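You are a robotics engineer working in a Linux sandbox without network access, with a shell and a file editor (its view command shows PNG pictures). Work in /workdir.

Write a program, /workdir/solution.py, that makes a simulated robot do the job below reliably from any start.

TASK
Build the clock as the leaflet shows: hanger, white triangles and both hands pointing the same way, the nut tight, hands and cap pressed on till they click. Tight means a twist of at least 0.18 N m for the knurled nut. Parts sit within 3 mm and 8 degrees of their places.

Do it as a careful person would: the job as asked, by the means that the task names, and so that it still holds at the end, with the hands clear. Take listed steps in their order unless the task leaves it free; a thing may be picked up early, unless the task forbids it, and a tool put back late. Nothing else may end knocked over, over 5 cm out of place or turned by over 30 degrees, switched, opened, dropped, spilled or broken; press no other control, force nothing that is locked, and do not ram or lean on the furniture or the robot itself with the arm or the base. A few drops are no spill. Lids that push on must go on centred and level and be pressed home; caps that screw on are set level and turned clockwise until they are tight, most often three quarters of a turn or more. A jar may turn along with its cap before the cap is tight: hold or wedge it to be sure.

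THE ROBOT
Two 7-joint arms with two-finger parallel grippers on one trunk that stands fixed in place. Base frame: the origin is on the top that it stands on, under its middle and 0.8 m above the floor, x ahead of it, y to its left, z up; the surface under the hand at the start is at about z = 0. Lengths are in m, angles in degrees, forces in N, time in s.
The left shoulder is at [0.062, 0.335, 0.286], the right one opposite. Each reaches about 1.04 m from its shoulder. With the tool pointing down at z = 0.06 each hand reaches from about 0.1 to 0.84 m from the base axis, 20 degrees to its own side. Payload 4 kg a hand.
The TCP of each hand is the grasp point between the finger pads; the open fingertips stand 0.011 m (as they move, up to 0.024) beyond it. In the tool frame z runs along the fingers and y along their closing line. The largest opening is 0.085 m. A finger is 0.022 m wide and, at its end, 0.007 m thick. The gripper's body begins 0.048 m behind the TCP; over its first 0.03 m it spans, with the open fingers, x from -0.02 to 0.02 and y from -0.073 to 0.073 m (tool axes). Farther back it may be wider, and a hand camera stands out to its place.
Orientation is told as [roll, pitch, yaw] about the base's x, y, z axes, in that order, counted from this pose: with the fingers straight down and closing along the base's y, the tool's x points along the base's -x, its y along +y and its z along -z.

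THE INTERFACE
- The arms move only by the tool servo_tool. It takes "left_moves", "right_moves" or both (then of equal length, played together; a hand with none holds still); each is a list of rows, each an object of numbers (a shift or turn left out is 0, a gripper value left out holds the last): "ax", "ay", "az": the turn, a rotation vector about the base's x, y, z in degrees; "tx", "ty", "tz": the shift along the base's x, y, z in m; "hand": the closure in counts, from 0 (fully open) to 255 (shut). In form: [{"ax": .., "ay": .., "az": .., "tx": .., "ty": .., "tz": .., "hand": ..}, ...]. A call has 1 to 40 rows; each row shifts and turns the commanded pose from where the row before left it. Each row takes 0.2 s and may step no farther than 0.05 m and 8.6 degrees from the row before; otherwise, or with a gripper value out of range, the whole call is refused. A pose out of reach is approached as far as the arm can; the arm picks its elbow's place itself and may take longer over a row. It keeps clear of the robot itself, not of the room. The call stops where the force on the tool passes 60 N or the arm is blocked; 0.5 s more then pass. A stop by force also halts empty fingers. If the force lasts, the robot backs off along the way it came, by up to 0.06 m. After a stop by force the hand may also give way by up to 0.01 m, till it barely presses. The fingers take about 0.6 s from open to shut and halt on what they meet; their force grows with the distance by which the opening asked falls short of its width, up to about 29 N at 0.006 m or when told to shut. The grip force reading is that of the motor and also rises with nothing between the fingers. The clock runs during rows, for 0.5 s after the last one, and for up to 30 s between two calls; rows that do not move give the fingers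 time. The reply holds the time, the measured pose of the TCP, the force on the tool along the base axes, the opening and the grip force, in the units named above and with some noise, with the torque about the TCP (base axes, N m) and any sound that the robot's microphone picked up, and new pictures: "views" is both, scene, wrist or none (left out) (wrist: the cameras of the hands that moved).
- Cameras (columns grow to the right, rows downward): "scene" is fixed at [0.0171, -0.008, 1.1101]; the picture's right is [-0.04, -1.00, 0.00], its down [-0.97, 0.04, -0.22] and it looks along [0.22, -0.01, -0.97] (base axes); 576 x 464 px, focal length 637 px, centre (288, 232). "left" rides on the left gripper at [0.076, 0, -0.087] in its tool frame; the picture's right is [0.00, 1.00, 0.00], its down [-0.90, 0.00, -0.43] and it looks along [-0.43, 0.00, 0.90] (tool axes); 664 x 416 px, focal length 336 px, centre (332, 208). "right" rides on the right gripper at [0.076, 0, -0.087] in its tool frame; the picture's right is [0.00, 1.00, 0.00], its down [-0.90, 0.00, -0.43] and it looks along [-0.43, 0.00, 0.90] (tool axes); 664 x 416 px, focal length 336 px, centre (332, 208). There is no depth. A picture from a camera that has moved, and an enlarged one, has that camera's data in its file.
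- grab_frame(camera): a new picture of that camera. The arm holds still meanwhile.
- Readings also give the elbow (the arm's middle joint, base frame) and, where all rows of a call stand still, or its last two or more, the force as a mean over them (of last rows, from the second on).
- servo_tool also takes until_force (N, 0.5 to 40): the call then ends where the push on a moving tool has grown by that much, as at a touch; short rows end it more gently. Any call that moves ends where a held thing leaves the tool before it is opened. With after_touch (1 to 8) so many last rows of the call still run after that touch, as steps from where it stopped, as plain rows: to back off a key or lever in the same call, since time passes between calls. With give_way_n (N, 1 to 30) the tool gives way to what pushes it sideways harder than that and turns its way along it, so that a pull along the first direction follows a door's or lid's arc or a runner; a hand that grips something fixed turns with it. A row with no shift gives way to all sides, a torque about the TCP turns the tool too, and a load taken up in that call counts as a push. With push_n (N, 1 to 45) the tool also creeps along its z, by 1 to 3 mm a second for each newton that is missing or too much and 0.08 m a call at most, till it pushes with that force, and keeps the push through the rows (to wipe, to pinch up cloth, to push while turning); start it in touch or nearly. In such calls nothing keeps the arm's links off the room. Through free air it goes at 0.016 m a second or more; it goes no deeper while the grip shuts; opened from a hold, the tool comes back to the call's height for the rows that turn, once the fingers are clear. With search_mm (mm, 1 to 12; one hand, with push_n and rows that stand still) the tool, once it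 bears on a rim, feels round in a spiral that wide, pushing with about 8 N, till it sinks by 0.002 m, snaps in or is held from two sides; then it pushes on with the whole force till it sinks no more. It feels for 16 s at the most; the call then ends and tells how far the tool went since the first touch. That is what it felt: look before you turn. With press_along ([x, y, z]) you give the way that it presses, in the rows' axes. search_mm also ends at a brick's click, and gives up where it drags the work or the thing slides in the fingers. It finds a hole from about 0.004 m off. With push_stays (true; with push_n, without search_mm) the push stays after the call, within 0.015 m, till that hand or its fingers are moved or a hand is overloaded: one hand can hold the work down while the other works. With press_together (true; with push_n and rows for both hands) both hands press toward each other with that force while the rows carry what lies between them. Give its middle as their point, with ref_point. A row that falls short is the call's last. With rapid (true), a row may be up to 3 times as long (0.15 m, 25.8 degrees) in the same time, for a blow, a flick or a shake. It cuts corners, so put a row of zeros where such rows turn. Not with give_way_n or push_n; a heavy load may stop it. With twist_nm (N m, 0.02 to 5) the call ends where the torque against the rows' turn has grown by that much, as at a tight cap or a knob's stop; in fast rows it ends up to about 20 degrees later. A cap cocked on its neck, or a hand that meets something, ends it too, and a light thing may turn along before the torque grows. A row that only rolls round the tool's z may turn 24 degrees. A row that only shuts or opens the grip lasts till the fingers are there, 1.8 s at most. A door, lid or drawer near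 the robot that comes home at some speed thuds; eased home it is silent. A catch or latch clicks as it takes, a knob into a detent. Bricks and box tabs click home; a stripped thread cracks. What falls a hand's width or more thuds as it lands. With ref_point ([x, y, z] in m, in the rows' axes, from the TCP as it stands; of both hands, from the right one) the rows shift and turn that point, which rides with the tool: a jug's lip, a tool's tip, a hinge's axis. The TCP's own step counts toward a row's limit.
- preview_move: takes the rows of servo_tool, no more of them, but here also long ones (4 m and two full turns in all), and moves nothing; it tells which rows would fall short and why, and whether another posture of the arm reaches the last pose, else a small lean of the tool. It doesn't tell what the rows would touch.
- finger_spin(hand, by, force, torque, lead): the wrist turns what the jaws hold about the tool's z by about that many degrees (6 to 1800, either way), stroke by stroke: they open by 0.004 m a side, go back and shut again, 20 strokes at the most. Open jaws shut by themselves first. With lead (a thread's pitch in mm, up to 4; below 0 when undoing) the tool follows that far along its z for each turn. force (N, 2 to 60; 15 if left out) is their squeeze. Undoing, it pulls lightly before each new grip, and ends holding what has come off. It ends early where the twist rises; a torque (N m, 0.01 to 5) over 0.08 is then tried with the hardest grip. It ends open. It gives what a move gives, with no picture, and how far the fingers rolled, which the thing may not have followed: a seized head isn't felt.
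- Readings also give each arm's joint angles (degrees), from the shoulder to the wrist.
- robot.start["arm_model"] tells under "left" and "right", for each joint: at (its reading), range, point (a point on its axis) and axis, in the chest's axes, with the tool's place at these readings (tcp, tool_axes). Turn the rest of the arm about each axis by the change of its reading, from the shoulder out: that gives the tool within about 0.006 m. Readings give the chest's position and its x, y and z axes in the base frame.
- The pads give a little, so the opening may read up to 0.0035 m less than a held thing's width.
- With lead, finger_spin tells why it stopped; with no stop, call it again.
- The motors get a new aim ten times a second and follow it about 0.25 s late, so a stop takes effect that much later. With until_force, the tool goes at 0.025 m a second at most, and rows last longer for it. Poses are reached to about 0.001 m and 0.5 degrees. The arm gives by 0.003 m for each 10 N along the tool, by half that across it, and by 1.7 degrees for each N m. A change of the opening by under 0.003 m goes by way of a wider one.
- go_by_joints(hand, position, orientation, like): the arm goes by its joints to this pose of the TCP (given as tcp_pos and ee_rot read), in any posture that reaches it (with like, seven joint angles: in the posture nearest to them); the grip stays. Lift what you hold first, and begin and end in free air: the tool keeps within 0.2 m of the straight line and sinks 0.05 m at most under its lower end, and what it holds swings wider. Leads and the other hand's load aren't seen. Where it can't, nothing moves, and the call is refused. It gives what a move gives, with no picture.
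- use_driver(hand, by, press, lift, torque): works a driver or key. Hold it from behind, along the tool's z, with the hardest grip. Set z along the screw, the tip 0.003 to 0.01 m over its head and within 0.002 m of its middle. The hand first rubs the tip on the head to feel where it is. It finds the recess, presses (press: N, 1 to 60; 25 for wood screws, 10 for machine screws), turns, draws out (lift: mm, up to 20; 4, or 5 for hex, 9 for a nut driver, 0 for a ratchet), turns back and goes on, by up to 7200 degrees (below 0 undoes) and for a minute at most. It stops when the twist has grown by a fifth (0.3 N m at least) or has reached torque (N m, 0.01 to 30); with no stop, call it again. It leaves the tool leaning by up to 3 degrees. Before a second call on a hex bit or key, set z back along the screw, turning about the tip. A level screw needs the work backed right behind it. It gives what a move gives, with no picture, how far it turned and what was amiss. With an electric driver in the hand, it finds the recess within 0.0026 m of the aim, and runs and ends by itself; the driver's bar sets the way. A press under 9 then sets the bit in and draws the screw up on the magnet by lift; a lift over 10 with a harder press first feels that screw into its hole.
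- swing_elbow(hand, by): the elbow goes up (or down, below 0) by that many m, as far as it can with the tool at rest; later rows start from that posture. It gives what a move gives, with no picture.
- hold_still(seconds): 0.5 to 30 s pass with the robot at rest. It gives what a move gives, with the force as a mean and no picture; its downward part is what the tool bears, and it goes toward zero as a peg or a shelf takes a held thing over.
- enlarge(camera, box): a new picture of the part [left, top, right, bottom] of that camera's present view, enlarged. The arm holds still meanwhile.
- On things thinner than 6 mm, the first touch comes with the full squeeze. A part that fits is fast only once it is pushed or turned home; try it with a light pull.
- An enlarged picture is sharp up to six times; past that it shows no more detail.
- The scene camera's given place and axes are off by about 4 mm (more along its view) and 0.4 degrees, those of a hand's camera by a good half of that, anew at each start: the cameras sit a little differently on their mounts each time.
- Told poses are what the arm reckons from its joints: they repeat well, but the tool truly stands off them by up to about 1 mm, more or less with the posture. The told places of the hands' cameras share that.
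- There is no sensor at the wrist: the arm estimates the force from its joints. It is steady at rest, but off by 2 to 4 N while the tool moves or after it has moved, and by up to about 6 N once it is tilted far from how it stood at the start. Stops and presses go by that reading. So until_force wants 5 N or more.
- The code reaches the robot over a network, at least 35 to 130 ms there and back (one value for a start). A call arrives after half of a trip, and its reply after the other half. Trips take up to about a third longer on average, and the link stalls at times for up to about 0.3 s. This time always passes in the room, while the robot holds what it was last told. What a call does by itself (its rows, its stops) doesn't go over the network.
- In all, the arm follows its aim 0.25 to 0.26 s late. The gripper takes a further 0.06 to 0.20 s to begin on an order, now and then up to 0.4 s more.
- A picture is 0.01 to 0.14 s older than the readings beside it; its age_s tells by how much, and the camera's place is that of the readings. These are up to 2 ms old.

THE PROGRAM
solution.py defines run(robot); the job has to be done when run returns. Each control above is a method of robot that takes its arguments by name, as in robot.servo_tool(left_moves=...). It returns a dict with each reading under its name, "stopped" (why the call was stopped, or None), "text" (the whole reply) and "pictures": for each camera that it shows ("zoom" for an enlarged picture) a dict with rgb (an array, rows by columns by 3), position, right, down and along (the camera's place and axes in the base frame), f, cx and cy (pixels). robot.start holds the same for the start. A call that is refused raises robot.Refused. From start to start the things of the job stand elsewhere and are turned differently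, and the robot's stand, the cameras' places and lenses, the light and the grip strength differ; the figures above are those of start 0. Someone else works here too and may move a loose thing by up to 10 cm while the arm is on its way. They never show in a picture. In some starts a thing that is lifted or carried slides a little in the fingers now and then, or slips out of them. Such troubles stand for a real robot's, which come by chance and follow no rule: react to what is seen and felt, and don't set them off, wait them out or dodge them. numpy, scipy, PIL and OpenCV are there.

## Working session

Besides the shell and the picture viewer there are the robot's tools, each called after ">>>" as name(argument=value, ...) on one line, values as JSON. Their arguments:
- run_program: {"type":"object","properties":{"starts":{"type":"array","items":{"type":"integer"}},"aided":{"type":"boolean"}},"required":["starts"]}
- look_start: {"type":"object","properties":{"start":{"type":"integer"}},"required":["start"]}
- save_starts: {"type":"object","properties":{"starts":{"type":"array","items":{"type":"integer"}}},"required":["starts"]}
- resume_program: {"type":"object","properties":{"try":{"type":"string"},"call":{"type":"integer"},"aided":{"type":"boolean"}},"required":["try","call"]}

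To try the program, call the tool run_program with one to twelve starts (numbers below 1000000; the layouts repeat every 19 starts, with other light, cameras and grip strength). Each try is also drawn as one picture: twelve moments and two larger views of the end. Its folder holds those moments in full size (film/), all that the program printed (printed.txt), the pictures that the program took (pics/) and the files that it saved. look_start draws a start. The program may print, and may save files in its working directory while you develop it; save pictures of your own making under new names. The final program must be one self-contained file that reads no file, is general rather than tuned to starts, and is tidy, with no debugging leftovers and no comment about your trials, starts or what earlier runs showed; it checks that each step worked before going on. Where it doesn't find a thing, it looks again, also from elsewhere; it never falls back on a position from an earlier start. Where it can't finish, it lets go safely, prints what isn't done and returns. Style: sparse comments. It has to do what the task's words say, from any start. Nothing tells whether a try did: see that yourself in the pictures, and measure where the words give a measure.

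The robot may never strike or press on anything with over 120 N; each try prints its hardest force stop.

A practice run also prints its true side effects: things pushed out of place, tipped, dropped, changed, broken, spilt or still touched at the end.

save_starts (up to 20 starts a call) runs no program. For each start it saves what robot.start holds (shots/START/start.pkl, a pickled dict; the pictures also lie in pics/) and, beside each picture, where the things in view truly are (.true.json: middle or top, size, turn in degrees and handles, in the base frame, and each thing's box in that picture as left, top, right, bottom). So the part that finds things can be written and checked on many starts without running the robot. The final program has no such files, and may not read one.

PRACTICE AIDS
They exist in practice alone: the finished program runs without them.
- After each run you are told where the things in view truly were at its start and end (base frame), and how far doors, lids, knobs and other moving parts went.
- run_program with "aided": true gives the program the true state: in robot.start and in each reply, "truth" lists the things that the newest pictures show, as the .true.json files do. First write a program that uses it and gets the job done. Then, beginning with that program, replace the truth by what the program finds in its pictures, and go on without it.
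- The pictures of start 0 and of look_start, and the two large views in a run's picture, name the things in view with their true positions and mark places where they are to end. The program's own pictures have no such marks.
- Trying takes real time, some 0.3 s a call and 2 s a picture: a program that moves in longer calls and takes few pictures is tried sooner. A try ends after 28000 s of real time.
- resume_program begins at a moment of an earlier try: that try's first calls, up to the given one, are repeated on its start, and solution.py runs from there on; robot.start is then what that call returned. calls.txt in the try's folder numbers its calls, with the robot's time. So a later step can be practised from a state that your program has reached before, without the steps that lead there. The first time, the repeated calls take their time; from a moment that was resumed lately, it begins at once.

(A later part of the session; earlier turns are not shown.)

```bash
cd /workdir && cat src/d_bench.py
```

```text
# ---------------------------------------------------------------- what stands on the bench

@dataclass
class Solid:
    """A box, or if round an upright oval cylinder."""
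    pose: Pose
    half: np.ndarray
    round: bool = False

    def distance(self, points):
        local = np.abs(self.pose.local(points))
        over = local - self.half
        if self.round:
            k, slope = (np.hypot(*(local[:, :2] / self.half[:2] ** n).T) + 1e-9 for n in (1, 2))
            over = np.c_[k * (k - 1) / slope, over[:, 2]]
        return np.linalg.norm(np.maximum(over, 0), axis=1) + np.minimum(over.max(1), 0)


def block(frame, x, y, half_x, half_y, bottom, top, round=False):
    return Solid(frame @ Pose(vec(x, y, (bottom + top) / 2)), vec(half_x, half_y, (top - bottom) / 2), round)


def distance(solids, points):
    return np.min([s.distance(points) for s in solids] + [np.ones(len(points))], 0)


BASE = Pose(np.zeros(3))
TABLE = block(BASE, 0, 0, 2, 2, -1, 0)
MAST = [block(BASE, 0, 0, .053, .053, 0, .09, True), block(BASE, -.01, 0, .087, .036, .075, .11),
        block(BASE, .012, 0, .035, .035, 0, 1.2, True)]
BODY = MAST + [block(BASE, .06, y, .066, .066, 0, .6, True) for y in (-.33, .33)]


@dataclass(eq=False)
class Part:
    kind: Kind
    pose: Pose
    support: float = 1.0
    placed: bool = False
    first_view: View = None

    middle = property(lambda self: self.pose(self.kind.middle))
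    trust = property(lambda self: self.support - .15 * (10 < self.pose.tilt < 170) + self.placed)

    def solids(self):
        kind, spare = self.kind, .001 if self.placed else .003
        r = kind.width / 2 + spare
        solids = [block(self.pose, 0, 0, r, r, 0, kind.height, True)]
        if kind.length:
            solids.append(block(self.pose, kind.length / 2, 0, kind.length / 2, .012 if kind is HANGER else .006, 0, .002))
        return solids


class Clutter:
    """Cups, pots and tools beside the board: space is free where some picture shows bare table behind it."""
    CORNER, CELL, SIZE = vec(.14, -.6, .004), .006, (76, 200, 16)

    def __init__(self):
        self.seen, self.free = np.zeros((2, *self.SIZE), bool)
        self.room = np.ones(self.SIZE, np.float32)

    def carve(self, view, board):
        cells = self.CORNER + self.CELL * np.moveaxis(np.indices(self.SIZE), 0, -1).reshape(-1, 3)
        bare = cv2.morphologyEx(view.colours['table'].astype(np.uint8), cv2.MORPH_OPEN, np.ones((3, 3), np.uint8))
        bare = cv2.morphologyEx(bare, cv2.MORPH_CLOSE, cv2.getStructuringElement(cv2.MORPH_ELLIPSE, (19, 19)))
        pixels = view.project(cells)
        x, y, _ = board.pose.local(cells).T
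        shown = view.shows(pixels) & (board.distance(cells * (1, 1, 0)) > .004) & ((x < 0) | (np.abs(y) > .24))
        u, v = pixels[shown].astype(int).T
        self.seen.flat[shown] = True
        self.free.flat[np.flatnonzero(shown)[bare[v, u] > 0]] = True
        solid = np.logical_and.accumulate(self.seen & ~self.free, 2)
        self.room = (ndimage.distance_transform_edt(~solid) * self.CELL).astype(np.float32)

    def distance(self, points):
        cells = (points - self.CORNER) / self.CELL
        inside = np.clip(cells, 0, np.array(self.SIZE) - 1)
        return self.room[tuple(np.round(inside).astype(int).T)] + self.CELL * np.linalg.norm(cells - inside, axis=1)


class Bench:
    """The kit's board and all that is known to lie about; frame is the foot of the movement's shaft."""

    def __init__(self, frame):
        self.frame = frame
        self.face = frame @ Pose(vec(.065, .2, FACE_BOTTOM))
        self.clutter = Clutter()
        self.parts = [Part(kind, frame @ Pose(vec(x, y, BLOCK_TOP), turn(Z, 90)))
                      for kind, x, y in ((HANGER, .118, -.058), (RUBBER, -.118, .08), (STEEL, -.118, .015))]

    board = property(lambda self: block(self.frame, 0, .05, .155, .26, -.01, BOARD_TOP))

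    def seat(self, z):
        return self.frame @ Pose(z * Z)

    def floors(self):
        """Surfaces whose height is known well, so that fingertips may come close."""
        return [TABLE, self.board] + [block(self.frame, *b, 0, BLOCK_TOP) for b in (
            (.118, -.035, .007, .03), (-.118, .08, .012, .014), (-.118, .015, .007, .013))]

    def fixtures(self, face=None):
        f, face = self.frame, face or self.face
        return [block(f, 0, 0, .041, .063, 0, MOVEMENT_TOP), block(f, 0, 0, .004, .004, 0, .103, True),
                *(block(f, .0235, y, .0045, .0015, 0, .057) for y in (-.014, .014)),
                *(block(f, 0, y, .041, .006, 0, FACE_BOTTOM) for y in (-.057, .057)),
                *(block(f, x, -.175, .008, .008, 0, .019, True) for x in (-.06, -.01, .04, .09)),
                block(f, .065, .2, .028, .048, 0, FACE_BOTTOM), block(face, 0, 0, .072, .105, 0, .006, True)]

    def things(self, but=None, face=None):
        leaflet = block(self.frame @ Pose(vec(.16, .06, 0), turn(Y, 23)), .08, 0, .08, .22, 0, .295)
        return [*self.fixtures(face), leaflet, *BODY, *(s for part in self.parts if part is not but for s in part.solids())]

    def levels(self):
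        """Heights at which something flat could lie, each with the solid that it would lie on."""
        stacked = [s for part in self.parts if part.placed for s in part.solids()]
        return [(s.pose.p[2] + s.half[2], s) for s in self.floors() + self.fixtures() + stacked]

    def bears(self, solid, kind, pose):
        """Whether a part could lie flat on the solid at this pose, clear of all that stands higher."""
        feet = pose(np.array([kind.middle, kind.middle + kind.length / 2 * X]))
        higher = [s for s in self.floors() + self.fixtures() if s.pose.p[2] + s.half[2] > feet[0, 2] and s.half[0] > .005]
        return (solid.distance(feet - kind.middle).min() < .003
                and distance(higher, pose(kind.points) * (1, 1, 0) + feet[0, 2] * Z).min() > -.003)

    def on_shaft(self, p):
        return norm((p - self.frame.p)[:2]) < .008

    def loose(self, kind):
        return [part for part in self.parts if part.kind is kind and not part.placed]

    def could_lie_at(self, p):
        x, y, _ = self.frame.local(p)
        return -.04 < p[0] and abs(p[1]) < .52 and x < (.175 if abs(y - .06) < .21 else .24)

    def could_rest(self, part):
        """Whether a part seen at this pose would lie on something, and not inside it."""
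        points = part.pose(part.kind.points)
        if part.kind.thin:
            points = points[points[:, 2] > points[:, 2].mean() - .001]
        room = distance(self.floors() + self.things(part), points).min()
        return distance(self.floors() + self.fixtures() + MAST, part.middle[None])[0] > -.0045 and room < .006

    def free_spots(self, size):
        """Level places with room round them, clear of the face both before and after it is fitted."""
        spots = self.frame(np.array([(x, y, BOARD_TOP) for x in np.arange(-.12, .121, .02)
                                     for y in np.arange(-.18, .281, .02)]))
        solids = self.things() + self.floors()[2:] + [block(pose, 0, 0, .085, .118, -.1, .1, True)
                                                      for pose in (self.seat(0), self.face)]
        room = distance(solids, spots + .005 * Z)
        return [(spot, r) for spot, r in zip(spots, room) if r > size]


# ---------------------------------------------------------------- choosing a grip

@dataclass
class Grasp:
    arm: Arm
    pose: Pose
    opening: float
    direct: bool
    cost: float

    def back(self, by):
        return self.pose.p - by * self.pose.R[:, 2]

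    @property
    def hover(self):
        return self.back(float(np.clip((.115 - self.pose.p[2]) / -self.pose.R[2, 2], .09, .18)))


def effort(arm, p, R):
    """The cost of bringing an arm to a pose, and the joint angles there."""
    options = [(strain + np.abs(q - arm.q)[:6].max() / 200 + abs(q[6] - arm.q[6]) / 500, q)
               for strain, q in arm.postures(p, R)]
    return min(options, key=lambda o: o[0], default=(math.inf, None))


def crowding(bench, solids, pose, opening, spared):
    """The cost of having the hand at a pose: infinite if it would touch a known thing, high if near the clutter."""
    points, room = gripper(opening)
    points, spare = pose(points), 1
    for solid in solids:
        spare = min(spare, (solid.distance(points) - room).min())
        if spare < -.002:
            return math.inf
    if (distance(bench.floors(), points) - room).min() < 0:
        return math.inf
    away = np.linalg.norm(points - spared, axis=1) > .022
    clutter = (bench.clutter.distance(points) - room)[away].min()
    return np.interp(spare, (-.002, -.0002, 0, .002, .01), (16, 9, 2.2, .8, 0)) + 6 * np.clip(1 - clutter / .012, 0, 1.5)


def plan_grasp(bench, arms, part, goal=None, shunned=(), face=None, present=None):
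    """The best way to take a part. A direct grip runs along its axis, fit for assembly; any other is for moving it.
    present: a grasp that a hand already stands ready for."""
    kind, pose = part.kind, part.pose
    centre = pose(vec(.004 * (kind is HANGER), 0, np.mean(kind.grip)))
    solids = sorted((s.distance(centre[None])[0], i, s) for i, s in enumerate(bench.things(part, face)))
    solids = [s for far, _, s in solids if far < (.36 if s.pose.p[2] > .04 else .12)]
    ways = []
    for spin in range(0, 360, 180 if kind is HANGER else 10):
        leans = range(-165, 181, 15) if spin % 20 == 0 or pose.tilt > 10 else ()
        for lean, roll in [(a, b) for a in (0, 9, -9) for b in (0, 5, -5)] + [(a, 0) for a in leans if a]:
            R = pose.R @ tool(spin, lean) @ turn(X, roll)
            slant, askew = angle(-R[:, 2], Z), abs(R[2, 1])
            cost = slant / 60 + 3 * askew + abs(math.sin(math.radians(spin))) * bool(kind.length)
            cost += .6 * (kind in (HOUR, MINUTE) and not 90 < spin < 270)
            cost += abs(lean) / 12 if abs(lean) < 10 else 4 + max(abs(lean) - 60, 0) / 20 + abs(lean) / 100
            cost += abs(roll) / 8 + .6 * (present is not None and norm(turn_between(present.pose.R, R)) > 4)
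            if slant <= 71 and askew < (.8 if abs(lean) < 10 else .3):
                ways.append((cost, spin, abs(lean) < 10, R))
    failures = {arm: [g.pose.R for g in shunned if g.arm is arm and norm(g.pose.p - centre) < .045] for arm in arms}
    best = None
    for cost, spin, direct, R in sorted(ways, key=lambda w: w[0]):
        if best and cost > best.cost:
            break
        able = [arm for arm in arms if all(norm(turn_between(R, bad)) > 25 for bad in failures[arm])
                and arm.postures(centre - .02 * R[:, 2], R)
                and (not (direct and goal and kind.length) or arm.postures(goal.p + .03 * Z, goal.R @ tool(spin)))]
        grip = able and fit_fingers(bench, solids, kind, centre, R, direct)
        if not grip:
            continue
        extra, tool_pose, opening = grip
        hidden = distance(solids, np.linspace(centre + .01 * Z, tool_pose(vec(.076, 0, -.13)), 30)).min() < 0
        for arm in able:
            grasp = Grasp(arm, tool_pose, opening, direct, cost + extra + 2 * hidden + len(failures[arm]))
            grasp.cost += effort(arm, grasp.hover, R)[0] + .4 * arm.parked + max(-.8 * arm.side * centre[1], 0)
            if grasp.cost < (best.cost if best else math.inf):
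                best = grasp
    return best


def fit_fingers(bench, solids, kind, centre, R, direct):
    """Where on the pads the part should lie so that the hand clears everything: a cost, the tool's pose, the opening."""
    way_out = np.linspace(centre + .012 * Z, centre - .07 * R[:, 2], 8)
    if not bench.on_shaft(centre) and distance(solids, way_out).min() < min(kind.width / 2, .007):
        return None
    deepest = np.mean(kind.grip) - kind.tips if direct else .005
    shallowest = deepest - min(.0035, kind.grip[1] - kind.tips - .0011) if direct else .0015
    floors, best = bench.floors(), None
    for extra, spare in ((0, .013), (.7, .007)):
        opening = round(kind.width + spare, 4)
        corners = np.array([(x, side * (gap / 2 + y), tip_length(gap)) for x in np.linspace(-.011, .011, 9)
                            for side in (1, -1) for y in (0, .007) for gap in (kind.width, opening)])
        for x in (0, .003, -.003, .006, -.006) + (.0085, -.0085) * (not direct):
            if best and best[0] < extra + abs(x) * 130:
                continue
            poses = [(h, Pose(centre - R @ vec(x, 0, tip_length(kind.width) - h), R))
                     for h in np.linspace(deepest, shallowest, 5)]
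            poses = [(h, pose) for h, pose in poses if distance(floors, pose(corners)).min() > .0007]
            for h, pose in poses[::2] if direct else poses[:1]:
                crowded = crowding(bench, solids, pose, opening, centre)
                cost = extra + abs(x) * 130 + (deepest - h) * (900 if kind is STEEL else 250) + crowded
                if cost < (best[0] if best else math.inf):
                    best = cost, pose, opening
                if crowded < 3:
                    break
    return best


def plan_set_down(bench, arm, kind, held, tried):
    """The tool's pose for letting go of a part on a free spot, as near to upright as the hand can turn it."""
    opening = round(kind.width + .008, 4)
    points = gripper(opening)[0]
    stable = (0, 47, 90) if kind is STUD else (0, 90)
    ways = []
    for lean in np.arange(-44, 68, .5):
        R = tool(0, lean)
        tilt = angle(R @ held.axis, Z)
        foot, hand = (held(kind.points) @ R[2]).min(), ((points @ R[2]) - gripper(opening)[1]).min()
        drop = max(0, foot - hand)
        tipping = kind is STUD and tilt < 20
        ways.append((tilt / 45 + min(abs(tilt - s) for s in stable) / 10 + drop / (.0005 if tipping else .004),
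                     lean, min(foot, hand)))
    _, lean, low = min(ways)
    options = []
    for spot, room in bench.free_spots(.02):
        for yaw in range(0, 360, 30):
            R = tool(yaw, lean)
            p = at_height(spot - R @ held(kind.middle), spot[2] - low)
            cost = norm(p - arm.p) * 3 + 40 * max(0, .05 - room) + angle(R[:, 0], arm.R[:, 0]) / 200
            options.append((cost + sum(norm(p - q) < .04 for q in tried), p, R))
    solids, best = bench.things(), (math.inf, None)
    for cost, p, R in sorted(options, key=lambda o: o[0]):
        if cost > best[0]:
            break
        part = Pose(p, R)(held(kind.points))
        on_board = bench.board.distance(part * (1, 1, 0) + (BOARD_TOP - .008) * Z).max() < -.005
        if on_board and distance(solids + bench.floors()[2:], part).min() > .008 and arm.postures(p, R):
            cost += effort(arm, p + .1 * Z, R)[0] + crowding(bench, solids, Pose(p + .001 * Z, R), opening, p)
            best = min(best, (cost, Pose(p, R)), key=lambda b: b[0])
    return best[1]
```

```bash
cd /workdir && cat src/e_hands.py
```

```text
# ---------------------------------------------------------------- moving about, looking and handling

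class Slipped(Failed):
    """The part is no longer between the fingers."""


SURE = .68


def along_sight(view, hand, pose, middle, before, may_slide):
    """One camera hardly tells how far off a held part is. It is taken to lie as deep in the fingers as before,
    unless the picture shows it shifted the way it would slide, or at a quite different size."""
    seen = pose(middle)
    ray = unit(seen - view.camera.p)
    down = unit(hand.R @ (-hand.R[2] * (1, 0, 1)))
    across = down - ray * (down @ ray)
    shift = (seen - before) @ unit(across)
    if may_slide and shift > .0008 and norm(across) > .3:
        before = before + down * shift / norm(across)
    change = (before - seen) @ hand.axis
    return Pose(pose.p + ray * change / (ray @ hand.axis), pose.R) if abs(change) < .005 else pose


class Hands:
    def __init__(self, robot):
        self.link = Link(robot)
        self.arms = [Arm(self.link, name) for name in ('left', 'right')]
        self.bench = None
        self.shunned = []

    def other(self, arm):
        return self.arms[arm is self.arms[0]]

    # moving

    def is_clear(self, arm, pose, solids):
        points = pose(np.r_[gripper(round(arm.gap, 2))[0][::3], arm.load])
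        if self.bench is None:
            return points[:, 2].min() > .29
        return (points[:, 2].min() > .088 and distance(solids, points).min() > .014
                and self.bench.clutter.distance(points).min() > .02)

    def route(self, arm, goal, q):
        """The way the joints would take by turning evenly, raised or pushed out where something stands in it."""
        start, solids = Pose(arm.aim, arm.aim_R), self.bench.things() if self.bench else []
        n = max(2, math.ceil(np.abs(q - arm.q).max() / 7), math.ceil(norm(goal.p - start.p) / .025))
        shares = np.linspace(0, 1, n + 1)
        path = [Pose(*arm.forward(arm.q + t * (q - arm.q))[:2]) for t in shares]
        misses = [np.r_[want.p - got.p, turn_between(got.R, want.R)] for want, got in ((start, path[0]), (goal, path[-1]))]
        fixes = [(1 - t) * misses[0] + t * misses[1] for t in shares]
        path = [Pose(pose.p + fix[:3], turn(fix[3:]) @ pose.R) for pose, fix in zip(path, fixes)]
        detours = [way * k * .015 for way in (Z, X) for k in range(17)]
        lifts = np.array([next((d for d in detours if self.is_clear(arm, Pose(pose.p + d, pose.R), solids)), 0 * Z)
                          for pose in path])
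        lifts = ndimage.uniform_filter1d(ndimage.maximum_filter1d(lifts, 5, 0), 3, 0)
        return [Pose(pose.p + lift, pose.R) for pose, lift in zip(path, lifts)] + [goal]

    def travel(self, arm, p, R):
        q = effort(arm, p, R)[1]
        if q is None:
            return False
        path = self.route(arm, Pose(p, R), q)
        if arm.can_follow(path) and arm.follow(path):
            arm.trim()
            return True
        self.check_grip(arm)
        if not arm.line(at_height(arm.aim, max(arm.aim[2], .24))):
            arm.line(vec(.33, arm.aim[1] / 2, max(arm.aim[2], .24)))
        above = at_height(p, max(p[2], .24))
        q = effort(arm, above, R)[1]
        arrived = q is not None and arm.swing(above, R, q) and arm.can_go(p) and arm.line(p)
        self.check_grip(arm)
        return arrived

    def perch(self, arm, p, yaws, lean=0):
        """Brings the hand to a place, turned whichever of the given ways is easiest."""
        turns = sorted((tool(yaw, lean) for yaw in yaws), key=lambda R: effort(arm, p, R)[0])
        return any(self.travel(arm, p, R) for R in turns[:3])

    def park(self, arm):
        if not arm.parked:
            arm.parked = self.perch(arm, vec(.19, .55 * arm.side, .34), arm.side * vec(150, 90, 30))

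    def use(self, arm):
        self.park(self.other(arm))
        return arm

    def nearest_arm(self, p):
        return max(self.arms, key=lambda arm: arm.side * p[1] - .08 * arm.parked)

    def check_grip(self, arm):
        if len(arm.load) and arm.gap < arm.least_gap:
            raise Slipped

    # looking

    def look(self, arm, at=None, span=.06, under_face=False):
        view = arm.look(at, span)
        if arm.ground is None and at is None:
            arm.ground = view.table_tint
        for link in finger_links(round(arm.gap, 3)):
            view.hide(arm.pose(link))
        if under_face:
            view.hide(self.bench.face(np.concatenate([np.c_[oval(.073, .106), np.full(28, z)] for z in (0, .006)])))
        return view

    def recognise(self, view, kind, middle, radius, last=None):
        """Finds a part in an enlarged picture; one that lies flat is put at the height of what it lies on."""
        fit = identify(view, kind, middle, radius, last)
        pose = fit.pose
        if kind.two_sided and pose.tilt > 90:
            pose = pose @ Pose(kind.height * Z, turn(X, 180))
        if not kind.length:
            pose = Pose(pose.p, align(Z, pose.axis))
        if fit.support < .4 or 10 < pose.tilt < (180 if kind.length else 170):
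            centre = pose(kind.middle)
            return Fit(pose, fit.support * (centre[2] > -.008), fit.gain)
        R = pose.upright().R if pose.tilt < 90 else turn(X, 180)
        centre = pose(kind.middle)
        rests = [(solid, Pose(view.on_level(view.project(centre), z + kind.height / 2) - R @ kind.middle, R))
                 for z, solid in self.bench.levels()]
        rests = [rest for solid, rest in rests if self.bench.bears(solid, kind, rest)]
        if rests:
            rest = min(rests, key=lambda rest: abs(rest(kind.middle)[2] - centre[2]))
            flat = refine([view], kind.shape, rest, (3, 3, .1, 0, 0, 5 * bool(kind.length)))
            near = abs(rest(kind.middle)[2] - centre[2]) < .025 * norm(centre - view.camera.p) + .002
            if near or flat.support > .85 * fit.support:
                return flat
        return Fit(pose, .85 * fit.support, fit.gain)

    def scan(self, arm, kinds, on_face=False, alone=.5):
        """Takes a wide picture, and an enlarged one of each patch in it that might be a part not yet found."""
        bench, close_ups = self.bench, []
        view = self.look(arm, under_face=not on_face)
        for kind in sorted(kinds, key=lambda k: -k.size):
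            extent = .4 * kind.length, 1.4 * (kind.length + kind.width + kind.height / 2)
            for p in blobs(view, kind.colours, kind.area, extent, .07 if on_face else .012, 0 if on_face else alone):
                known = [s for part in bench.parts if part.trust > SURE for s in part.solids()]
                if not self.missing(kind) or not bench.could_lie_at(p) or distance(known + MAST, p[None])[0] < .005:
                    continue
                if on_face and norm((p - bench.frame.p)[:2]) > .11:
                    continue
                close = next((c for at, c in close_ups if norm(at - p) < .01), None)
                if close is None:
                    close = self.look(arm, p, .085, not on_face)
                    close_ups.append((p, close))
                fit = self.recognise(close, kind, p, .008 + .55 * kind.length)
                print(f'   scan {kind.name} {p.round(3)} s{fit.support:.2f} g{fit.gain:.0f} t{fit.pose.tilt:.0f}')  #dbg
                part = Part(kind, fit.pose, fit.support, first_view=close)
                if fit.support > .6 and fit.gain > 12 and bench.could_rest(part):
                    self.note(part)
        return view

    def note(self, part):
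        """Enters a part in the list, which keeps of each kind only as many as the kit has, the likeliest ones."""
        kept = [p for p in self.bench.parts if p is not part and (p.placed or norm(p.middle - part.middle) > .008)]
        same = sorted((p for p in kept + [part] if p.kind is part.kind), key=lambda p: -p.trust)
        self.bench.parts = [p for p in kept + [part] if p not in same[LOOSE.get(part.kind, 1):]]

    def missing(self, kind, trust=SURE):
        return sum(part.kind is kind and part.trust > trust for part in self.bench.parts) < LOOSE.get(kind, 1)

    def search(self, kind, around):
        """Looks for a part that is not where it was, first close by and then all over the bench."""
        near = at_height(np.clip(around, (.2, -.4, 0), (self.bench.frame.p[0] + .1, .4, 1)), .27)
        stands = [(near, yaw, False) for yaw in (0, 180)] + [(at_height(self.bench.frame.p, .25), 180, True)]
        stands += [(vec(x, y, .32), yaw, False) for y in sorted((-.3, -.1, .1, .3), key=lambda y: abs(y - around[1]))
                   for x, yaw in ((.19, 0), (.39, 180))]
        stands += [(self.bench.face(vec(x, y, .1)), yaw, False)
                   for x, y, yaw in ((-.1, 0, 0), (0, -.13, 90), (0, .13, -90), (.07, 0, 180))]
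        for p, yaw, on_face in stands:
            arm = self.use(self.nearest_arm(p))
            arm.set_gap(.085)
            if self.perch(arm, p, (yaw, yaw + 25, yaw - 25), 8 * (yaw == 0)):
                self.scan(arm, [kind], on_face, .2)
            if not self.missing(kind):
                break
        return not self.missing(kind, 0)

    def spot(self, arm, part):
        """A fresh look at a part from close by; False if it isn't there."""
        kind = part.kind
        view = self.look(arm, part.pose(kind.middle + kind.length / 3 * X), .045 + .8 * kind.length,
                         part.middle[2] < self.bench.face.p[2])
        fit = self.recognise(view, kind, part.middle, .016, part.pose)
        if fit.support > .45 and 10 < fit.pose.tilt < 170 and part.first_view:
            print(f'   alone {fit.pose.p.round(4)} s{fit.support:.2f} t{fit.pose.tilt:.0f}')  #dbg
            fit = triangulate(view, part.first_view, kind.shape, fit)
        print(f'   spot {kind.name} {fit.pose.p.round(4)} s{fit.support:.2f} t{fit.pose.tilt:.0f}')  #dbg
        DEBUG('spot', view, kind.shape, fit)  #dbg
        if fit.support > .5:
            part.pose, part.support, part.first_view = fit.pose, fit.support, part.first_view or view
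            self.note(part)
        return fit.support > .5

    def in_hand(self, arm, kind, held, lifted=True):
        """Where the part now sits in the tool's axes."""
        self.check_grip(arm)
        view = arm.look(arm.pose(held(kind.middle + kind.length / 3 * X)), .04 + .7 * kind.length)
        hand, pivot = arm.pose, Pose(held(kind.middle))
        rolls = range(-30, 31, 3) if kind in (HOUR, MINUTE) else (0,)
        swings = (10, 22, 36, 50, 64, 78) if kind.length or kind.thin else (10, 22, 36)
        rolled, swung = ([hand @ Pose(pivot.p, R) @ pivot.inverse() @ held for R in turns] for turns in (
            [turn(held.axis, b) for b in rolls],
            [turn(Y, side * a) @ turn(held.axis, b) for a in swings for side in (1, -1) for b in rolls[::2]]))
        starts = sweep(view, kind.shape, rolled, .006)[:1] + sweep(view, kind.shape, swung, .008)[:3]
        spin = 8 * bool(kind.length)
        steady = refine([view], kind.shape, starts[0][1], (4, .5, 1, 0, 0, spin), frame=hand.R)
        free = max((refine([view], kind.shape, pose, (4, .5, 5, .5, 10, spin), frame=hand.R) for _, pose in starts),
                   key=lambda fit: fit.gain)
        turned = angle(free.pose.axis, steady.pose.axis) > 3 and free.support > steady.support + .04
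        askew = kind.length and angle(free.pose.axis, -hand.axis) > 20
        fit = free if turned or askew else steady
        a, b, was = hand.inverse() @ steady.pose, hand.inverse() @ free.pose, held  #dbg
        if fit.support > .45:
            pose = fit.pose if askew else along_sight(view, hand, fit.pose, kind.middle, hand(pivot.p), lifted)
            if kind.bore:
                start = sweep(view, kind.bore, [pose], .002, .0002)[0][1]
                hole = refine([view], kind.bore, start, (1, 1, .1, 0, 0, 0), (.5, .4, .3), hand.R)
                pose = hole.pose if hole.support > .5 else pose
            held = hand.inverse() @ pose
        print(f'   hand {kind.name} was {(was.p*1e3).round(1)} now {(held.p*1e3).round(1)} steady z{a.p[2]*1e3:.1f} s{steady.support:.2f} free z{b.p[2]*1e3:.1f} s{free.support:.2f} turn {angle(a.axis, b.axis):.1f}{"!" * bool(turned)} gap {arm.gap}')  #dbg
        DEBUG('hand', view, kind.shape, Fit(hand @ held, fit.support))  #dbg
        arm.load, arm.holding = held(kind.points), (kind, held)
        return held

    # handling

    def pick(self, part, goal=None):
        """Takes a part up. Returns the grasp and the part's pose in the tool, or None if it must be tried anew."""
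        kind, grasp = part.kind, None
        for _ in range(4):
            before, grasp = grasp, plan_grasp(self.bench, self.arms, part, goal, self.shunned, present=grasp)
            if grasp is None:
                return self.make_room(part)
            arm = self.use(grasp.arm)
            print(f'  grasp {kind.name} {arm.name} cost {grasp.cost:.1f} direct {grasp.direct} slant {angle(-grasp.pose.axis, Z):.0f} yaw {grasp.pose.yaw:.0f} open {grasp.opening} p {grasp.pose.p.round(4)}')  #dbg
            if before and before.arm is arm and norm(turn_between(before.pose.R, grasp.pose.R)) < 25:
                break
            arm.set_gap(grasp.opening)
            if not self.travel(arm, grasp.hover, grasp.pose.R):
                return self.shun(grasp)
            if not self.spot(arm, part):
                return self.miss(part, grasp)
        else:
            return None
        if grasp.opening != before.opening:
            arm.set_gap(grasp.opening)
        if not (arm.line(grasp.hover, grasp.pose.R) and arm.can_go(grasp.pose.p) and arm.line(grasp.back(.035))):
            arm.line(grasp.hover)
            return self.shun(grasp)
        planned = part.pose
        if not self.spot(arm, part) or norm(part.pose.p - planned.p) > .005 or angle(part.pose.axis, planned.axis) > 12:
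            arm.line(grasp.hover)
            return None
        grasp.pose = part.pose @ planned.inverse() @ grasp.pose
        way = grasp.pose.axis
        arm.trim()
        creep({arm: grasp.pose}, way, [.012])
        scraping = kind.thin and (grasp.pose(tip_length(kind.width) * Z) - part.pose.p)[2] > 0
        if arm.touch_down(grasp.back(-.005 * scraping) - arm.aim, 6, .0115 if scraping else .009):
            if (grasp.pose.p - arm.p) @ way > .003:
                arm.line(grasp.hover)
                return self.shun(grasp)
            print(f'   touched {(grasp.pose.p - arm.p) @ way:.4f} F {arm.force}')  #dbg
            if not scraping:
                arm.shift(-way * .0015)
        arm.set_gap(kind.width - kind.squeeze)
        held = arm.pose.inverse() @ part.pose
        axis = unit(held.axis * (1, 0, 1))
        R = align(held.axis, axis) @ held.R
        held = Pose(held(kind.middle) * (1, 0, 1) - R @ kind.middle, R)
        arm.load, arm.holding, arm.least_gap = held(kind.points), (kind, held), kind.width - .7 * kind.squeeze
        print(f'   gripped gap {arm.gap} force {arm.reading("grasp_force")} at {(arm.p - grasp.pose.p).round(4)}')  #dbg
        if not arm.least_gap < arm.gap < kind.width + .003:
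            self.let_go(arm, grasp.opening, grasp.hover)
            return None
        self.bench.parts.remove(part)
        held = self.in_hand(arm, kind, held, lifted=False)
        if self.bench.on_shaft(part.middle):
            arm.shift((SHAFT_TOP + .01 - part.pose.p[2]) * Z, step=.004)
        else:
            arm.line(grasp.back(.012), step=.006) and arm.line(grasp.hover, step=.03)
        return grasp, self.in_hand(arm, kind, held)

    def shun(self, grasp):
        print('  shun')  #dbg
        self.shunned.append(grasp)

    def miss(self, part, grasp):
        self.shun(grasp)
        self.bench.parts.remove(part)
        self.search(part.kind, part.middle)

    def make_room(self, part):
        """No grip is free: moves the nearest loose neighbour away, or lets the shunned grips be tried again."""
        near = [p for p in self.bench.parts if p is not part and not p.placed and p.kind in LOOSE
                and distance(p.solids(), part.middle[None])[0] < .05
                and plan_grasp(self.bench, self.arms, p, shunned=self.shunned)]
        if near:
            self.move_aside(min(near, key=lambda p: distance(p.solids(), part.middle[None])[0]))
        elif self.shunned:
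            self.shunned = []
        else:
            raise Failed(f'the {part.kind.name} lies where no hand can take it')

    def let_go(self, arm, gap, back_to):
        arm.load = arm.load[:0]
        arm.set_gap(gap)
        arm.line(arm.aim + .012 * unit(back_to - arm.aim), step=.006)
        arm.line(back_to)

    def set_down(self, arm, kind, held):
        tried = []
        while len(tried) < 5 and (pose := plan_set_down(self.bench, arm, kind, held, tried)):
            tried.append(pose.p)
            if not (self.travel(arm, pose.p + .1 * Z, pose.R) and arm.can_go(pose.p)):
                continue
            before, held = held, self.in_hand(arm, kind, held)
            if angle(before.axis, held.axis) > 5 and len(tried) < 3:
                continue
            sag = max(0, pose(before(kind.points))[:, 2].min() - pose(held(kind.points))[:, 2].min())
            arm.line(pose.p + (.006 + sag) * Z, step=.03)
            self.check_grip(arm)
            if arm.touch_down(-(.008 + sag) * Z, 5):
                arm.shift(.0013 * Z)
            self.note(Part(kind, arm.pose @ held))
            print(f'  set down {kind.name} {(arm.pose @ held).p.round(4)} tilt {(arm.pose @ held).tilt:.0f} short {(arm.p - pose.p)[2]:.4f}')  #dbg
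            self.let_go(arm, kind.width + .012, arm.aim - .04 * pose.axis + .07 * Z)
            return
        raise Failed(f'no free place for the {kind.name}')

    def recover(self, kind):
        """After a slip: looks for the part from where it fell."""
        arm = next(arm for arm in self.arms if len(arm.load))
        print(f'the {kind.name} slipped out of the {arm.name} hand')
        arm.load, fell = arm.load[:0], arm.p
        arm.sync()
        arm.line(at_height(arm.p, max(arm.p[2], .15)))
        self.search(kind, fell)

    def move_aside(self, part):
        try:
            if taken := self.pick(part):
                self.set_down(taken[0].arm, part.kind, taken[1])
        except Slipped:
            self.recover(part.kind)

    def fetch(self, kind, goal):
        """Gets a part into a hand, gripped along its axis; one that lies badly is first set down better."""
        for _ in range(20):
            if not self.bench.loose(kind) and not self.search(kind, goal.p):
                raise Failed(f'the {kind.name} is nowhere to be seen')
            part = min(self.bench.loose(kind), key=lambda p: norm(p.middle - goal.p) + (p.trust < SURE))
            if taken := self.pick(part, goal):
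                grasp, held = taken
                if grasp.direct:
                    return grasp.arm, held
                self.set_down(grasp.arm, kind, held)
        raise Failed(f'the {kind.name} could not be picked up')
```

```bash
cd /workdir && sed -n 1,330p src/f_job.py
```

```text
# ---------------------------------------------------------------- the job

SEATS = {HANGER: MOVEMENT_TOP, RUBBER: .055, STEEL: FACE_TOP, NUT: .074, HOUR: .0772, MINUTE: .088, CAP: .0985}
TIGHT_SPOTS = {STUD: FACE_TOP, HOUR: HOUR_SHAFT_TOP, MINUTE: SHAFT_TOP, CAP: SHAFT_TOP}
FLAT, CLICKING = (HANGER, RUBBER, STEEL), (HOUR, MINUTE, CAP)
NUT_TWIST, ENOUGH_TWIST, PRESS = .3, .21, 16
NUDGES = [(0, 0), (1, 0), (-1, 0), (0, 1), (0, -1), (1.8, 0), (-1.8, 0), (1, 1.3), (-1, -1.3), (-1, 1.3), (1, -1.3)]


class Builder(Hands):
    def __init__(self, robot):
        super().__init__(robot)
        self.shaft = {}
        self.target = MOVEMENT

    def steps(self):
        return [('finding the parts', self.survey),
                ('hanger', lambda: self.stack(HANGER)),
                ('rubber washer', lambda: self.stack(RUBBER)),
                ('clearing round the movement', self.clear_the_way),
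                ('face', self.fit_face),
                ('steel washer', lambda: self.stack(STEEL)),
                ('knurled nut', lambda: self.stack(NUT)),
                ('tightening the nut', self.tighten),
                *((f'stud {i + 1}', lambda hole=hole: self.plug(hole)) for i, hole in enumerate(STUD_HOLES)),
                ('hour hand', lambda: self.stack(HOUR)),
                ('minute hand', lambda: self.stack(MINUTE)),
                ('cap', lambda: self.stack(CAP)),
                ('last check', self.inspect)]

    # getting to know the bench

    def survey(self):
        self.link.move_together({arm: (at_height(arm.p, max(arm.p[2], .36)), arm.R) for arm in self.arms})
        for arm in self.arms:
            self.use(arm)
            self.bench = self.bench or Bench(self.find_movement(arm))
            self.calibrate(arm, self.bench.frame)
            if arm is self.arms[0]:
                self.bench = Bench(self.shaft[arm])
            for x, yaw, lean in ((.17, 0, 8), (.39, 180, 0)):
                if self.perch(arm, vec(x, .19 * arm.side, .335), [yaw], lean):
                    self.bench.clutter.carve(self.scan(arm, LOOSE), self.bench.board)
        for part in self.bench.parts: print('  part', part.kind.name, part.pose.p.round(4), round(part.pose.tilt), round(part.support, 2))  #dbg

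    def find_movement(self, arm):
        for x, y, yaw in ((.37, 0, 180), (.37, .15, 180), (.37, -.12, 180), (.27, .1, 0), (.3, -.1, 0)):
            if not self.perch(arm, vec(x, y, .335), [yaw]):
                continue
            view = self.look(arm)
            for p in sorted(blobs(view, ['dark'], (1200, 5500), (.04, .1), MOVEMENT_TOP), key=lambda p: abs(p[1])):
                close = self.look(arm, p, .11)
                spins = [Pose(p, turn(Z, a)) for a in range(0, 360, 6)]
                fit = refine([close], MOVEMENT, sweep(close, MOVEMENT, spins, .02, .001)[0][1], (9, 9, 9, .3, .3, 5))
                print(f'   movement {p.round(3)} {fit.pose.p.round(3)} s{fit.support:.2f}')  #dbg
                if fit.support > .55 and fit.gain > 25:
                    return Pose(at_height(fit.pose.p, 0), fit.pose.upright().R)
        raise Failed('the movement is nowhere to be seen')

    def calibrate(self, arm, frame):
        """Learns how the camera sits on the hand, from views of the movement from opposite sides and from above."""
        top = frame @ Pose(MOVEMENT_TOP * Z)
        views, poses = [], []
        for turned in (0, 25, -25):
            for back, yaw in ((.07, 180), (0, 180), (0, 0)):
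                R = frame.R @ tool(yaw + turned)
                p = top.p + .105 * Z - back * R[:, 0]
                if self.travel(arm, p, R):
                    self.link.call('hold_still', seconds=1)
                    at_rest = arm.pose
                    view = self.look(arm, top(vec(.008, 0, .012)), .078)
                    arm.brackets.append(at_rest.inverse() @ view.told)
                    fit = refine([view], MOVEMENT, sweep(view, MOVEMENT, [top], .014)[0][1], (12, 12, 12, .3, .3, 5))
                    if fit.support > .5:
                        views.append(view)
                        poses.append(fit.pose)
            if len(views) >= 3:
                arm.mount, top = calibrate(views, MOVEMENT, poses)
                self.shaft[arm] = Pose(at_height(top.p, 0), top.R)
                print('  mount', (arm.mount * [1e3, 1e3, 1e3, 1, 1, 1]).round(2), top.p.round(4), round(top.yaw, 2), [(b.p * 1e3).round(1) for b in arm.brackets])  #dbg
                return
        raise Failed(f'the {arm.name} camera cannot make out the movement')

    def clear_the_way(self):
        """Moves the loose parts that the face would put out of reach."""
        home = self.bench.seat(FACE_BOTTOM)
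        for _ in range(12):
            covered = next((part for part in self.bench.parts if not part.placed and part.kind in LOOSE
                            and not self.stays_in_reach(part, home)), None)
            if covered is None:
                return
            self.move_aside(covered)

    def stays_in_reach(self, part, face):
        beside = block(face, 0, 0, .072, .105, -1, 1, True).distance(part.middle[None])[0]
        if not .012 < beside < .06:
            return beside > .012
        now, later = (plan_grasp(self.bench, self.arms, part, face=pose) for pose in (self.bench.face, face))
        return now is None or later is not None and later.cost < now.cost + 2

    # putting parts in their places

    def stack(self, kind):
        """Puts a part over the shaft."""
        def sight(arm):
            top = self.shaft[arm] @ Pose(MOVEMENT_TOP * Z)
            view = self.look(arm, top.p + (.025 if self.target is MOVEMENT else .04) * Z,
                             .075 if self.target is MOVEMENT else .04)
            start = sweep(view, self.target, [top], .008, .0003)[0][1]
            fit = refine([view], self.target, start, (3, 3, .1, 0, 0, 2 * (self.target is MOVEMENT)), (.6, .4, .25, .2))
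            print(f'   shaft {((fit.pose.p - top.p) * 1e3).round(2)} yaw {fit.pose.yaw:.2f} s{fit.support:.2f}')  #dbg
            DEBUG('shaft', view, self.target, fit)  #dbg
            if fit.support > .45:
                self.move_shaft(arm, fit.pose)
            return self.shaft[arm] @ Pose(SEATS[kind] * Z)

        self.install(kind, self.bench.seat(SEATS[kind]), sight)
        if kind in (HOUR, MINUTE):
            self.target = shaft_above(SEATS[kind] + kind.height, hub=True)

    def move_shaft(self, arm, top):
        """The movement has play in its cradle and the board can slide, so the newest sight of the shaft holds."""
        change = Pose(at_height(top.p, 0), top.R) @ self.shaft[arm].inverse()
        self.shaft = {a: change @ pose for a, pose in self.shaft.items()}
        self.bench.frame = Pose(change(self.bench.frame.p), self.bench.frame.R)

    def plug(self, hole):
        def sight(arm):
            guess = self.bench.face @ Pose(hole)
            return self.see_hole(arm, self.bench.face, hole) or guess

        self.install(STUD, self.bench.face @ Pose(hole), sight)

    def install(self, kind, goal, sight):
        for _ in range(7):
            try:
                arm, held = self.fetch(kind, goal)
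                spin = self.best_spin(arm, kind, held, goal)
                place = goal @ spin @ held.inverse()
                above = place.p + (SHAFT_TOP + .014 - goal.p[2]) * Z
                aside = place.R @ vec(-.05, .03 * bool(kind.length), 0)
                if not any(self.travel(arm, above + share * aside, place.R) for share in (1, .5)):
                    self.set_down(arm, kind, held)
                    continue
                goal = sight(arm)
                self.link.sounds.clear()
                if self.insert(arm, kind, held, goal @ spin) and self.confirm(arm, kind, goal):
                    return
            except Slipped:
                self.recover(kind)
        raise Failed(f'the {kind.name} would not go into its place')

    def best_spin(self, arm, kind, held, goal):
        """How a round part is best turned about its axis for putting it in."""
        solids, options = self.bench.things(), []
        for spin in range(0, 360, 360 if kind.length else 15):
            spin = Pose(0 * Z, turn(Z, spin))
            place = goal @ spin @ held.inverse()
            cost = sum(effort(arm, place.p + d, place.R)[0] for d in (0 * Z, .05 * Z - .05 * place.R[:, 0]))
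            cost += min(5, crowding(self.bench, solids, Pose(place.p + .005 * Z, place.R), kind.width + .008, goal.p))
            if kind is NUT:
                cost += abs(wrap(place.yaw - self.first_stroke(arm))) / 20
            options.append((cost, spin))
        return min(options, key=lambda o: o[0])[1]

    def insert(self, arm, kind, held, goal):
        """Lowers the held part and lets go; if it catches, tries again a little to one side.
        False if it had to be set down instead."""
        entry = TIGHT_SPOTS.get(kind, BUSH_TOP)
        for tries, nudge in enumerate(NUDGES):
            held = self.in_hand(arm, kind, held)
            place = goal @ held.inverse()
            tips = held.local(tip_length(kind.width) * Z)
            if angle(-place.axis, Z) > 16 or not kind.tips - .004 < tips[2] < kind.grip[1] + .001 or abs(tips[0]) > .012:
                break
            p = place.p + place.R @ vec(*nudge, 0) / 1000
            if not tries:
                self.line_up(arm, kind, Pose(p, place.R), goal)
            self.check_grip(arm)
            lowest = p[2] + max(0, -tips[2]) * (kind in (HANGER, STEEL))
            if creep({arm: Pose(p + (entry + .0015 - goal.p[2]) * Z, place.R)}):
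                off = arm.p - p  #dbg
                threaded = arm.stir_down(.005, .0008)
                print(f'   stir from {(off[:2] * 1e3).round(2)} to {(arm.p - p + goal.p - entry * Z)[2] * 1e3:.1f} F {arm.force} gap {arm.gap}')  #dbg
                if threaded and kind in (HOUR, MINUTE):
                    self.point(arm, kind, held, goal)
                if kind is not STUD:
                    way = arm.aim[2] - lowest
                    arm.touch_down(-(way + .002) * Z, expected=way - .0015)
            short = arm.p[2] - lowest
            print(f'   insert {nudge} short {short * 1e3:.1f} rise {(lowest - p[2]) * 1e3:.1f} off {((arm.p - p)[:2] * 1e3).round(2)} F {arm.force} gap {arm.gap} {self.link.sounds}')  #dbg
            down = short < (.004 if kind is STUD else .0025)
            if kind in CLICKING and (down or self.clicked(kind)):
                self.press_on(arm, kind, p[2])
            elif down and kind is NUT and angle(-place.axis, Z) < 3:
                self.spin_nut(arm, 360)
            hung = kind in FLAT and short + goal.p[2] < BUSH_TOP + .005 and tries >= (kind is not RUBBER) * 2
            if down or hung or self.clicked(kind) or arm.gap < arm.least_gap:
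                self.let_go(arm, kind.width + .009, at_height(arm.aim, .15))
                return True
            arm.line(at_height(arm.aim, p[2] + entry + .009 - goal.p[2]))
        hole = (arm.pose @ held).p
        if kind in FLAT and tries and hole[2] < SHAFT_TOP - .003:
            self.let_go(arm, kind.width + .009, at_height(arm.aim, .15))
            return True
        arm.line(at_height(arm.aim, max(arm.aim[2], place.p[2] + SHAFT_TOP + .014 - goal.p[2])))
        self.set_down(arm, kind, held)
        return False

    def line_up(self, arm, kind, place, goal):
        """Brings the part over its place; a stud goes in from outside if the minute hand is in its way."""
        blades = [s for part in self.bench.parts if part.placed and part.kind is MINUTE for s in part.solids()]
        aside = .016 * self.bench.frame.R[:, 0] * (distance(blades, at_height(goal.p, SEATS[MINUTE])[None])[0] < .007)
        arm.line(at_height(place.p + aside * (kind is STUD), arm.aim[2]), place.R)
        arm.trim()
        if kind is STUD and norm(aside):
            arm.line(at_height(arm.aim, place.p[2] + FACE_TOP + .003 - goal.p[2]), step=.01)
            arm.shift(-aside, step=.005)
        elif TIGHT_SPOTS.get(kind, BUSH_TOP) < SHAFT_TOP and kind is not STUD:
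            creep({arm: Pose(place.p + (SHAFT_TOP + .008 - goal.p[2]) * Z, place.R)}, steps=[0])

    def point(self, arm, kind, held, goal):
        """Turns a clock hand on the shaft to point the right way, while it still can: once clicked it is fixed."""
        for _ in range(3):
            held = self.in_hand(arm, kind, held, lifted=False)
            hand = arm.pose @ held
            error = wrap(goal.yaw - hand.yaw)
            print(f'   pointing off by {error:.1f}')  #dbg
            if abs(error) < 1.5:
                return
            arm.line(hand.p + turn(Z, error) @ (arm.aim - hand.p), turn(Z, error) @ arm.aim_R)

    def clicked(self, kind):
        return kind in CLICKING and any('snap' in sound or 'click' in sound for sound in self.link.sounds)

    def press_on(self, arm, kind, seat):
        """Presses until the part clicks. The push stays: a clock that is lifted and dropped throws its studs."""
        level = min(arm.p[2], seat)
        arm.trim()
        for depth in (.0015, .003, .0045):
            arm.line(at_height(arm.aim, level - depth), step=.001)
            print(f'   press {depth} at {(arm.p[2] - seat) * 1e3:.1f} F {arm.force} {self.link.sounds}')  #dbg
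            if self.clicked(kind):
                return

    def press_home(self, arm, kind, pose):
        """Presses with the fingertips on top of a part that is on the shaft, then eases off."""
        gap = .0075 * (kind is not CAP)
        arm.set_gap(gap)
        R = align(arm.aim_R[:, 2], -Z) @ arm.aim_R
        top = pose.p + (kind.height + tip_length(gap)) * Z
        if self.travel(arm, at_height(top, .16), R):
            creep({arm: Pose(top + .005 * Z, R)}, steps=(.012, .005, 0))
            free = arm.force[2]
            for depth in np.arange(.001, .0111, .002):
                arm.line(at_height(arm.aim, top[2] - depth), step=.001)
                print(f'   home {depth:.3f} at {(arm.p[2] - top[2]) * 1e3:.1f} F {arm.force} {self.link.sounds}')  #dbg
                if arm.force[2] - free > PRESS or kind is not CAP and self.clicked(kind):
                    break
            arm.shift((depth + .005) * Z, step=.001)
        arm.line(at_height(arm.aim, .15))
        arm.set_gap(kind.width + .015)

    def seated(self, arm, kind, goal):
        """Looks whether the part lies level and fully down in its place; if so, gives its pose."""
        view = self.look(arm, goal(kind.middle + kind.length / 3 * X), .05 + .7 * kind.length)
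        fits, spin, play = {}, 4 * bool(kind.length), .9 if kind.thin else .5
        turns = range(-40, 41, 2) if kind in (HOUR, MINUTE) else range(-2 * spin, 2 * spin + 1, 2)
        for lift in (0, .004, .008, .012, .02) + (-.0015, -.003) * (kind is NUT):
            poses = [Pose(goal.p + lift * Z, goal.R @ turn(Z, a)) for a in turns]
            fits[lift] = refine([view], kind.shape, sweep(view, kind.shape, poses, play / 1000, .0003)[0][1],
                                (play, play, .3, .3, .3, spin), (1, .8, .6, .4, .25, .25))
        lift = max(fits, key=lambda lift: fits[lift].support + .08 * (lift <= 0))
        fit = fits[lift]
        off, askew = goal.local(fit.pose.p), wrap(fit.pose.yaw - goal.yaw)
        print(f'  seated {kind.name} off {(off * 1e3).round(1)} yaw {askew:.1f} tilt {fit.pose.tilt:.1f}', np.round([f.support for f in fits.values()], 2))  #dbg
        DEBUG('seated', view, kind.shape, fit)  #dbg
        down = lift <= .004 * (kind in (STEEL, STUD))
        if down and fit.support > .4 and norm(off[:2]) < .003 and (kind is not HANGER or abs(askew) < 6):
            return fits[min(lift, 0)].pose

    def look_down_on(self, arm, kind, goal):
        """Sees whether a part is seated, if need be from a second side."""
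        above = at_height(goal(kind.middle + kind.length / 3 * X), max(goal.p[2] + .075, .145))
        arm.line(above + .012 * arm.aim_R[:, 0] * (1, 1, 0))
        if pose := self.seated(arm, kind, goal):
            return pose
        R = arm.aim_R
        if self.perch(arm, above + .01 * Z, heading(-R[:, 0]) + vec(90, -90)):
            pose = self.seated(arm, kind, goal)
            if not pose:
                self.travel(arm, above, R)
        return pose

    def tamp(self, arm, kind, goal):
        """Works a flat part that hangs on the bush down, with a fingertip on either side of the shaft."""
        arm.set_gap(.0115)
        R = align(arm.aim_R[:, 2], -Z) @ arm.aim_R
        over = at_height(goal.p, BUSH_TOP + kind.height + .003 + tip_length(.0115))
        way = BUSH_TOP + .003 - goal.p[2]
        if self.travel(arm, at_height(over, .16), R):
            for radius in (.0014, .0007, .002):
                creep({arm: Pose(over, R)}, steps=(.012, .006, .003, 0))
                arm.stir_down(.007, radius)
                arm.touch_down(at_height(arm.aim, over[2] - way - .001) - arm.aim, 8)
                print(f'   tamp {radius} short {(arm.p[2] - over[2] + way) * 1e3:.1f} F {arm.force}')  #dbg
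                if arm.p[2] < over[2] - way + .003:
                    break
        arm.line(at_height(arm.aim, .15))
        arm.set_gap(kind.width + .015)

    def confirm(self, arm, kind, goal):
        pose = self.look_down_on(arm, kind, goal)
        if not pose and kind in FLAT:
            self.tamp(arm, kind, goal)
            pose = self.look_down_on(arm, kind, goal)
        if self.clicked(kind):
            pose = pose or goal
        if pose and (kind is CAP or kind in CLICKING and not self.clicked(kind)):
            self.press_home(arm, kind, pose)
            if not self.clicked(kind):
                print(f'the {kind.name} is pressed home, but no click was heard')
            pose = self.look_down_on(arm, kind, goal) or (pose if self.clicked(kind) else None)
        if pose:
            self.note(Part(kind, pose, placed=True))
            return True
        view = self.look(arm, goal(kind.middle) + .008 * Z, .07 + kind.length)
        fit = self.recognise(view, kind, goal(kind.middle) + .008 * Z, .025)
        part = Part(kind, fit.pose, fit.support, first_view=view)
```

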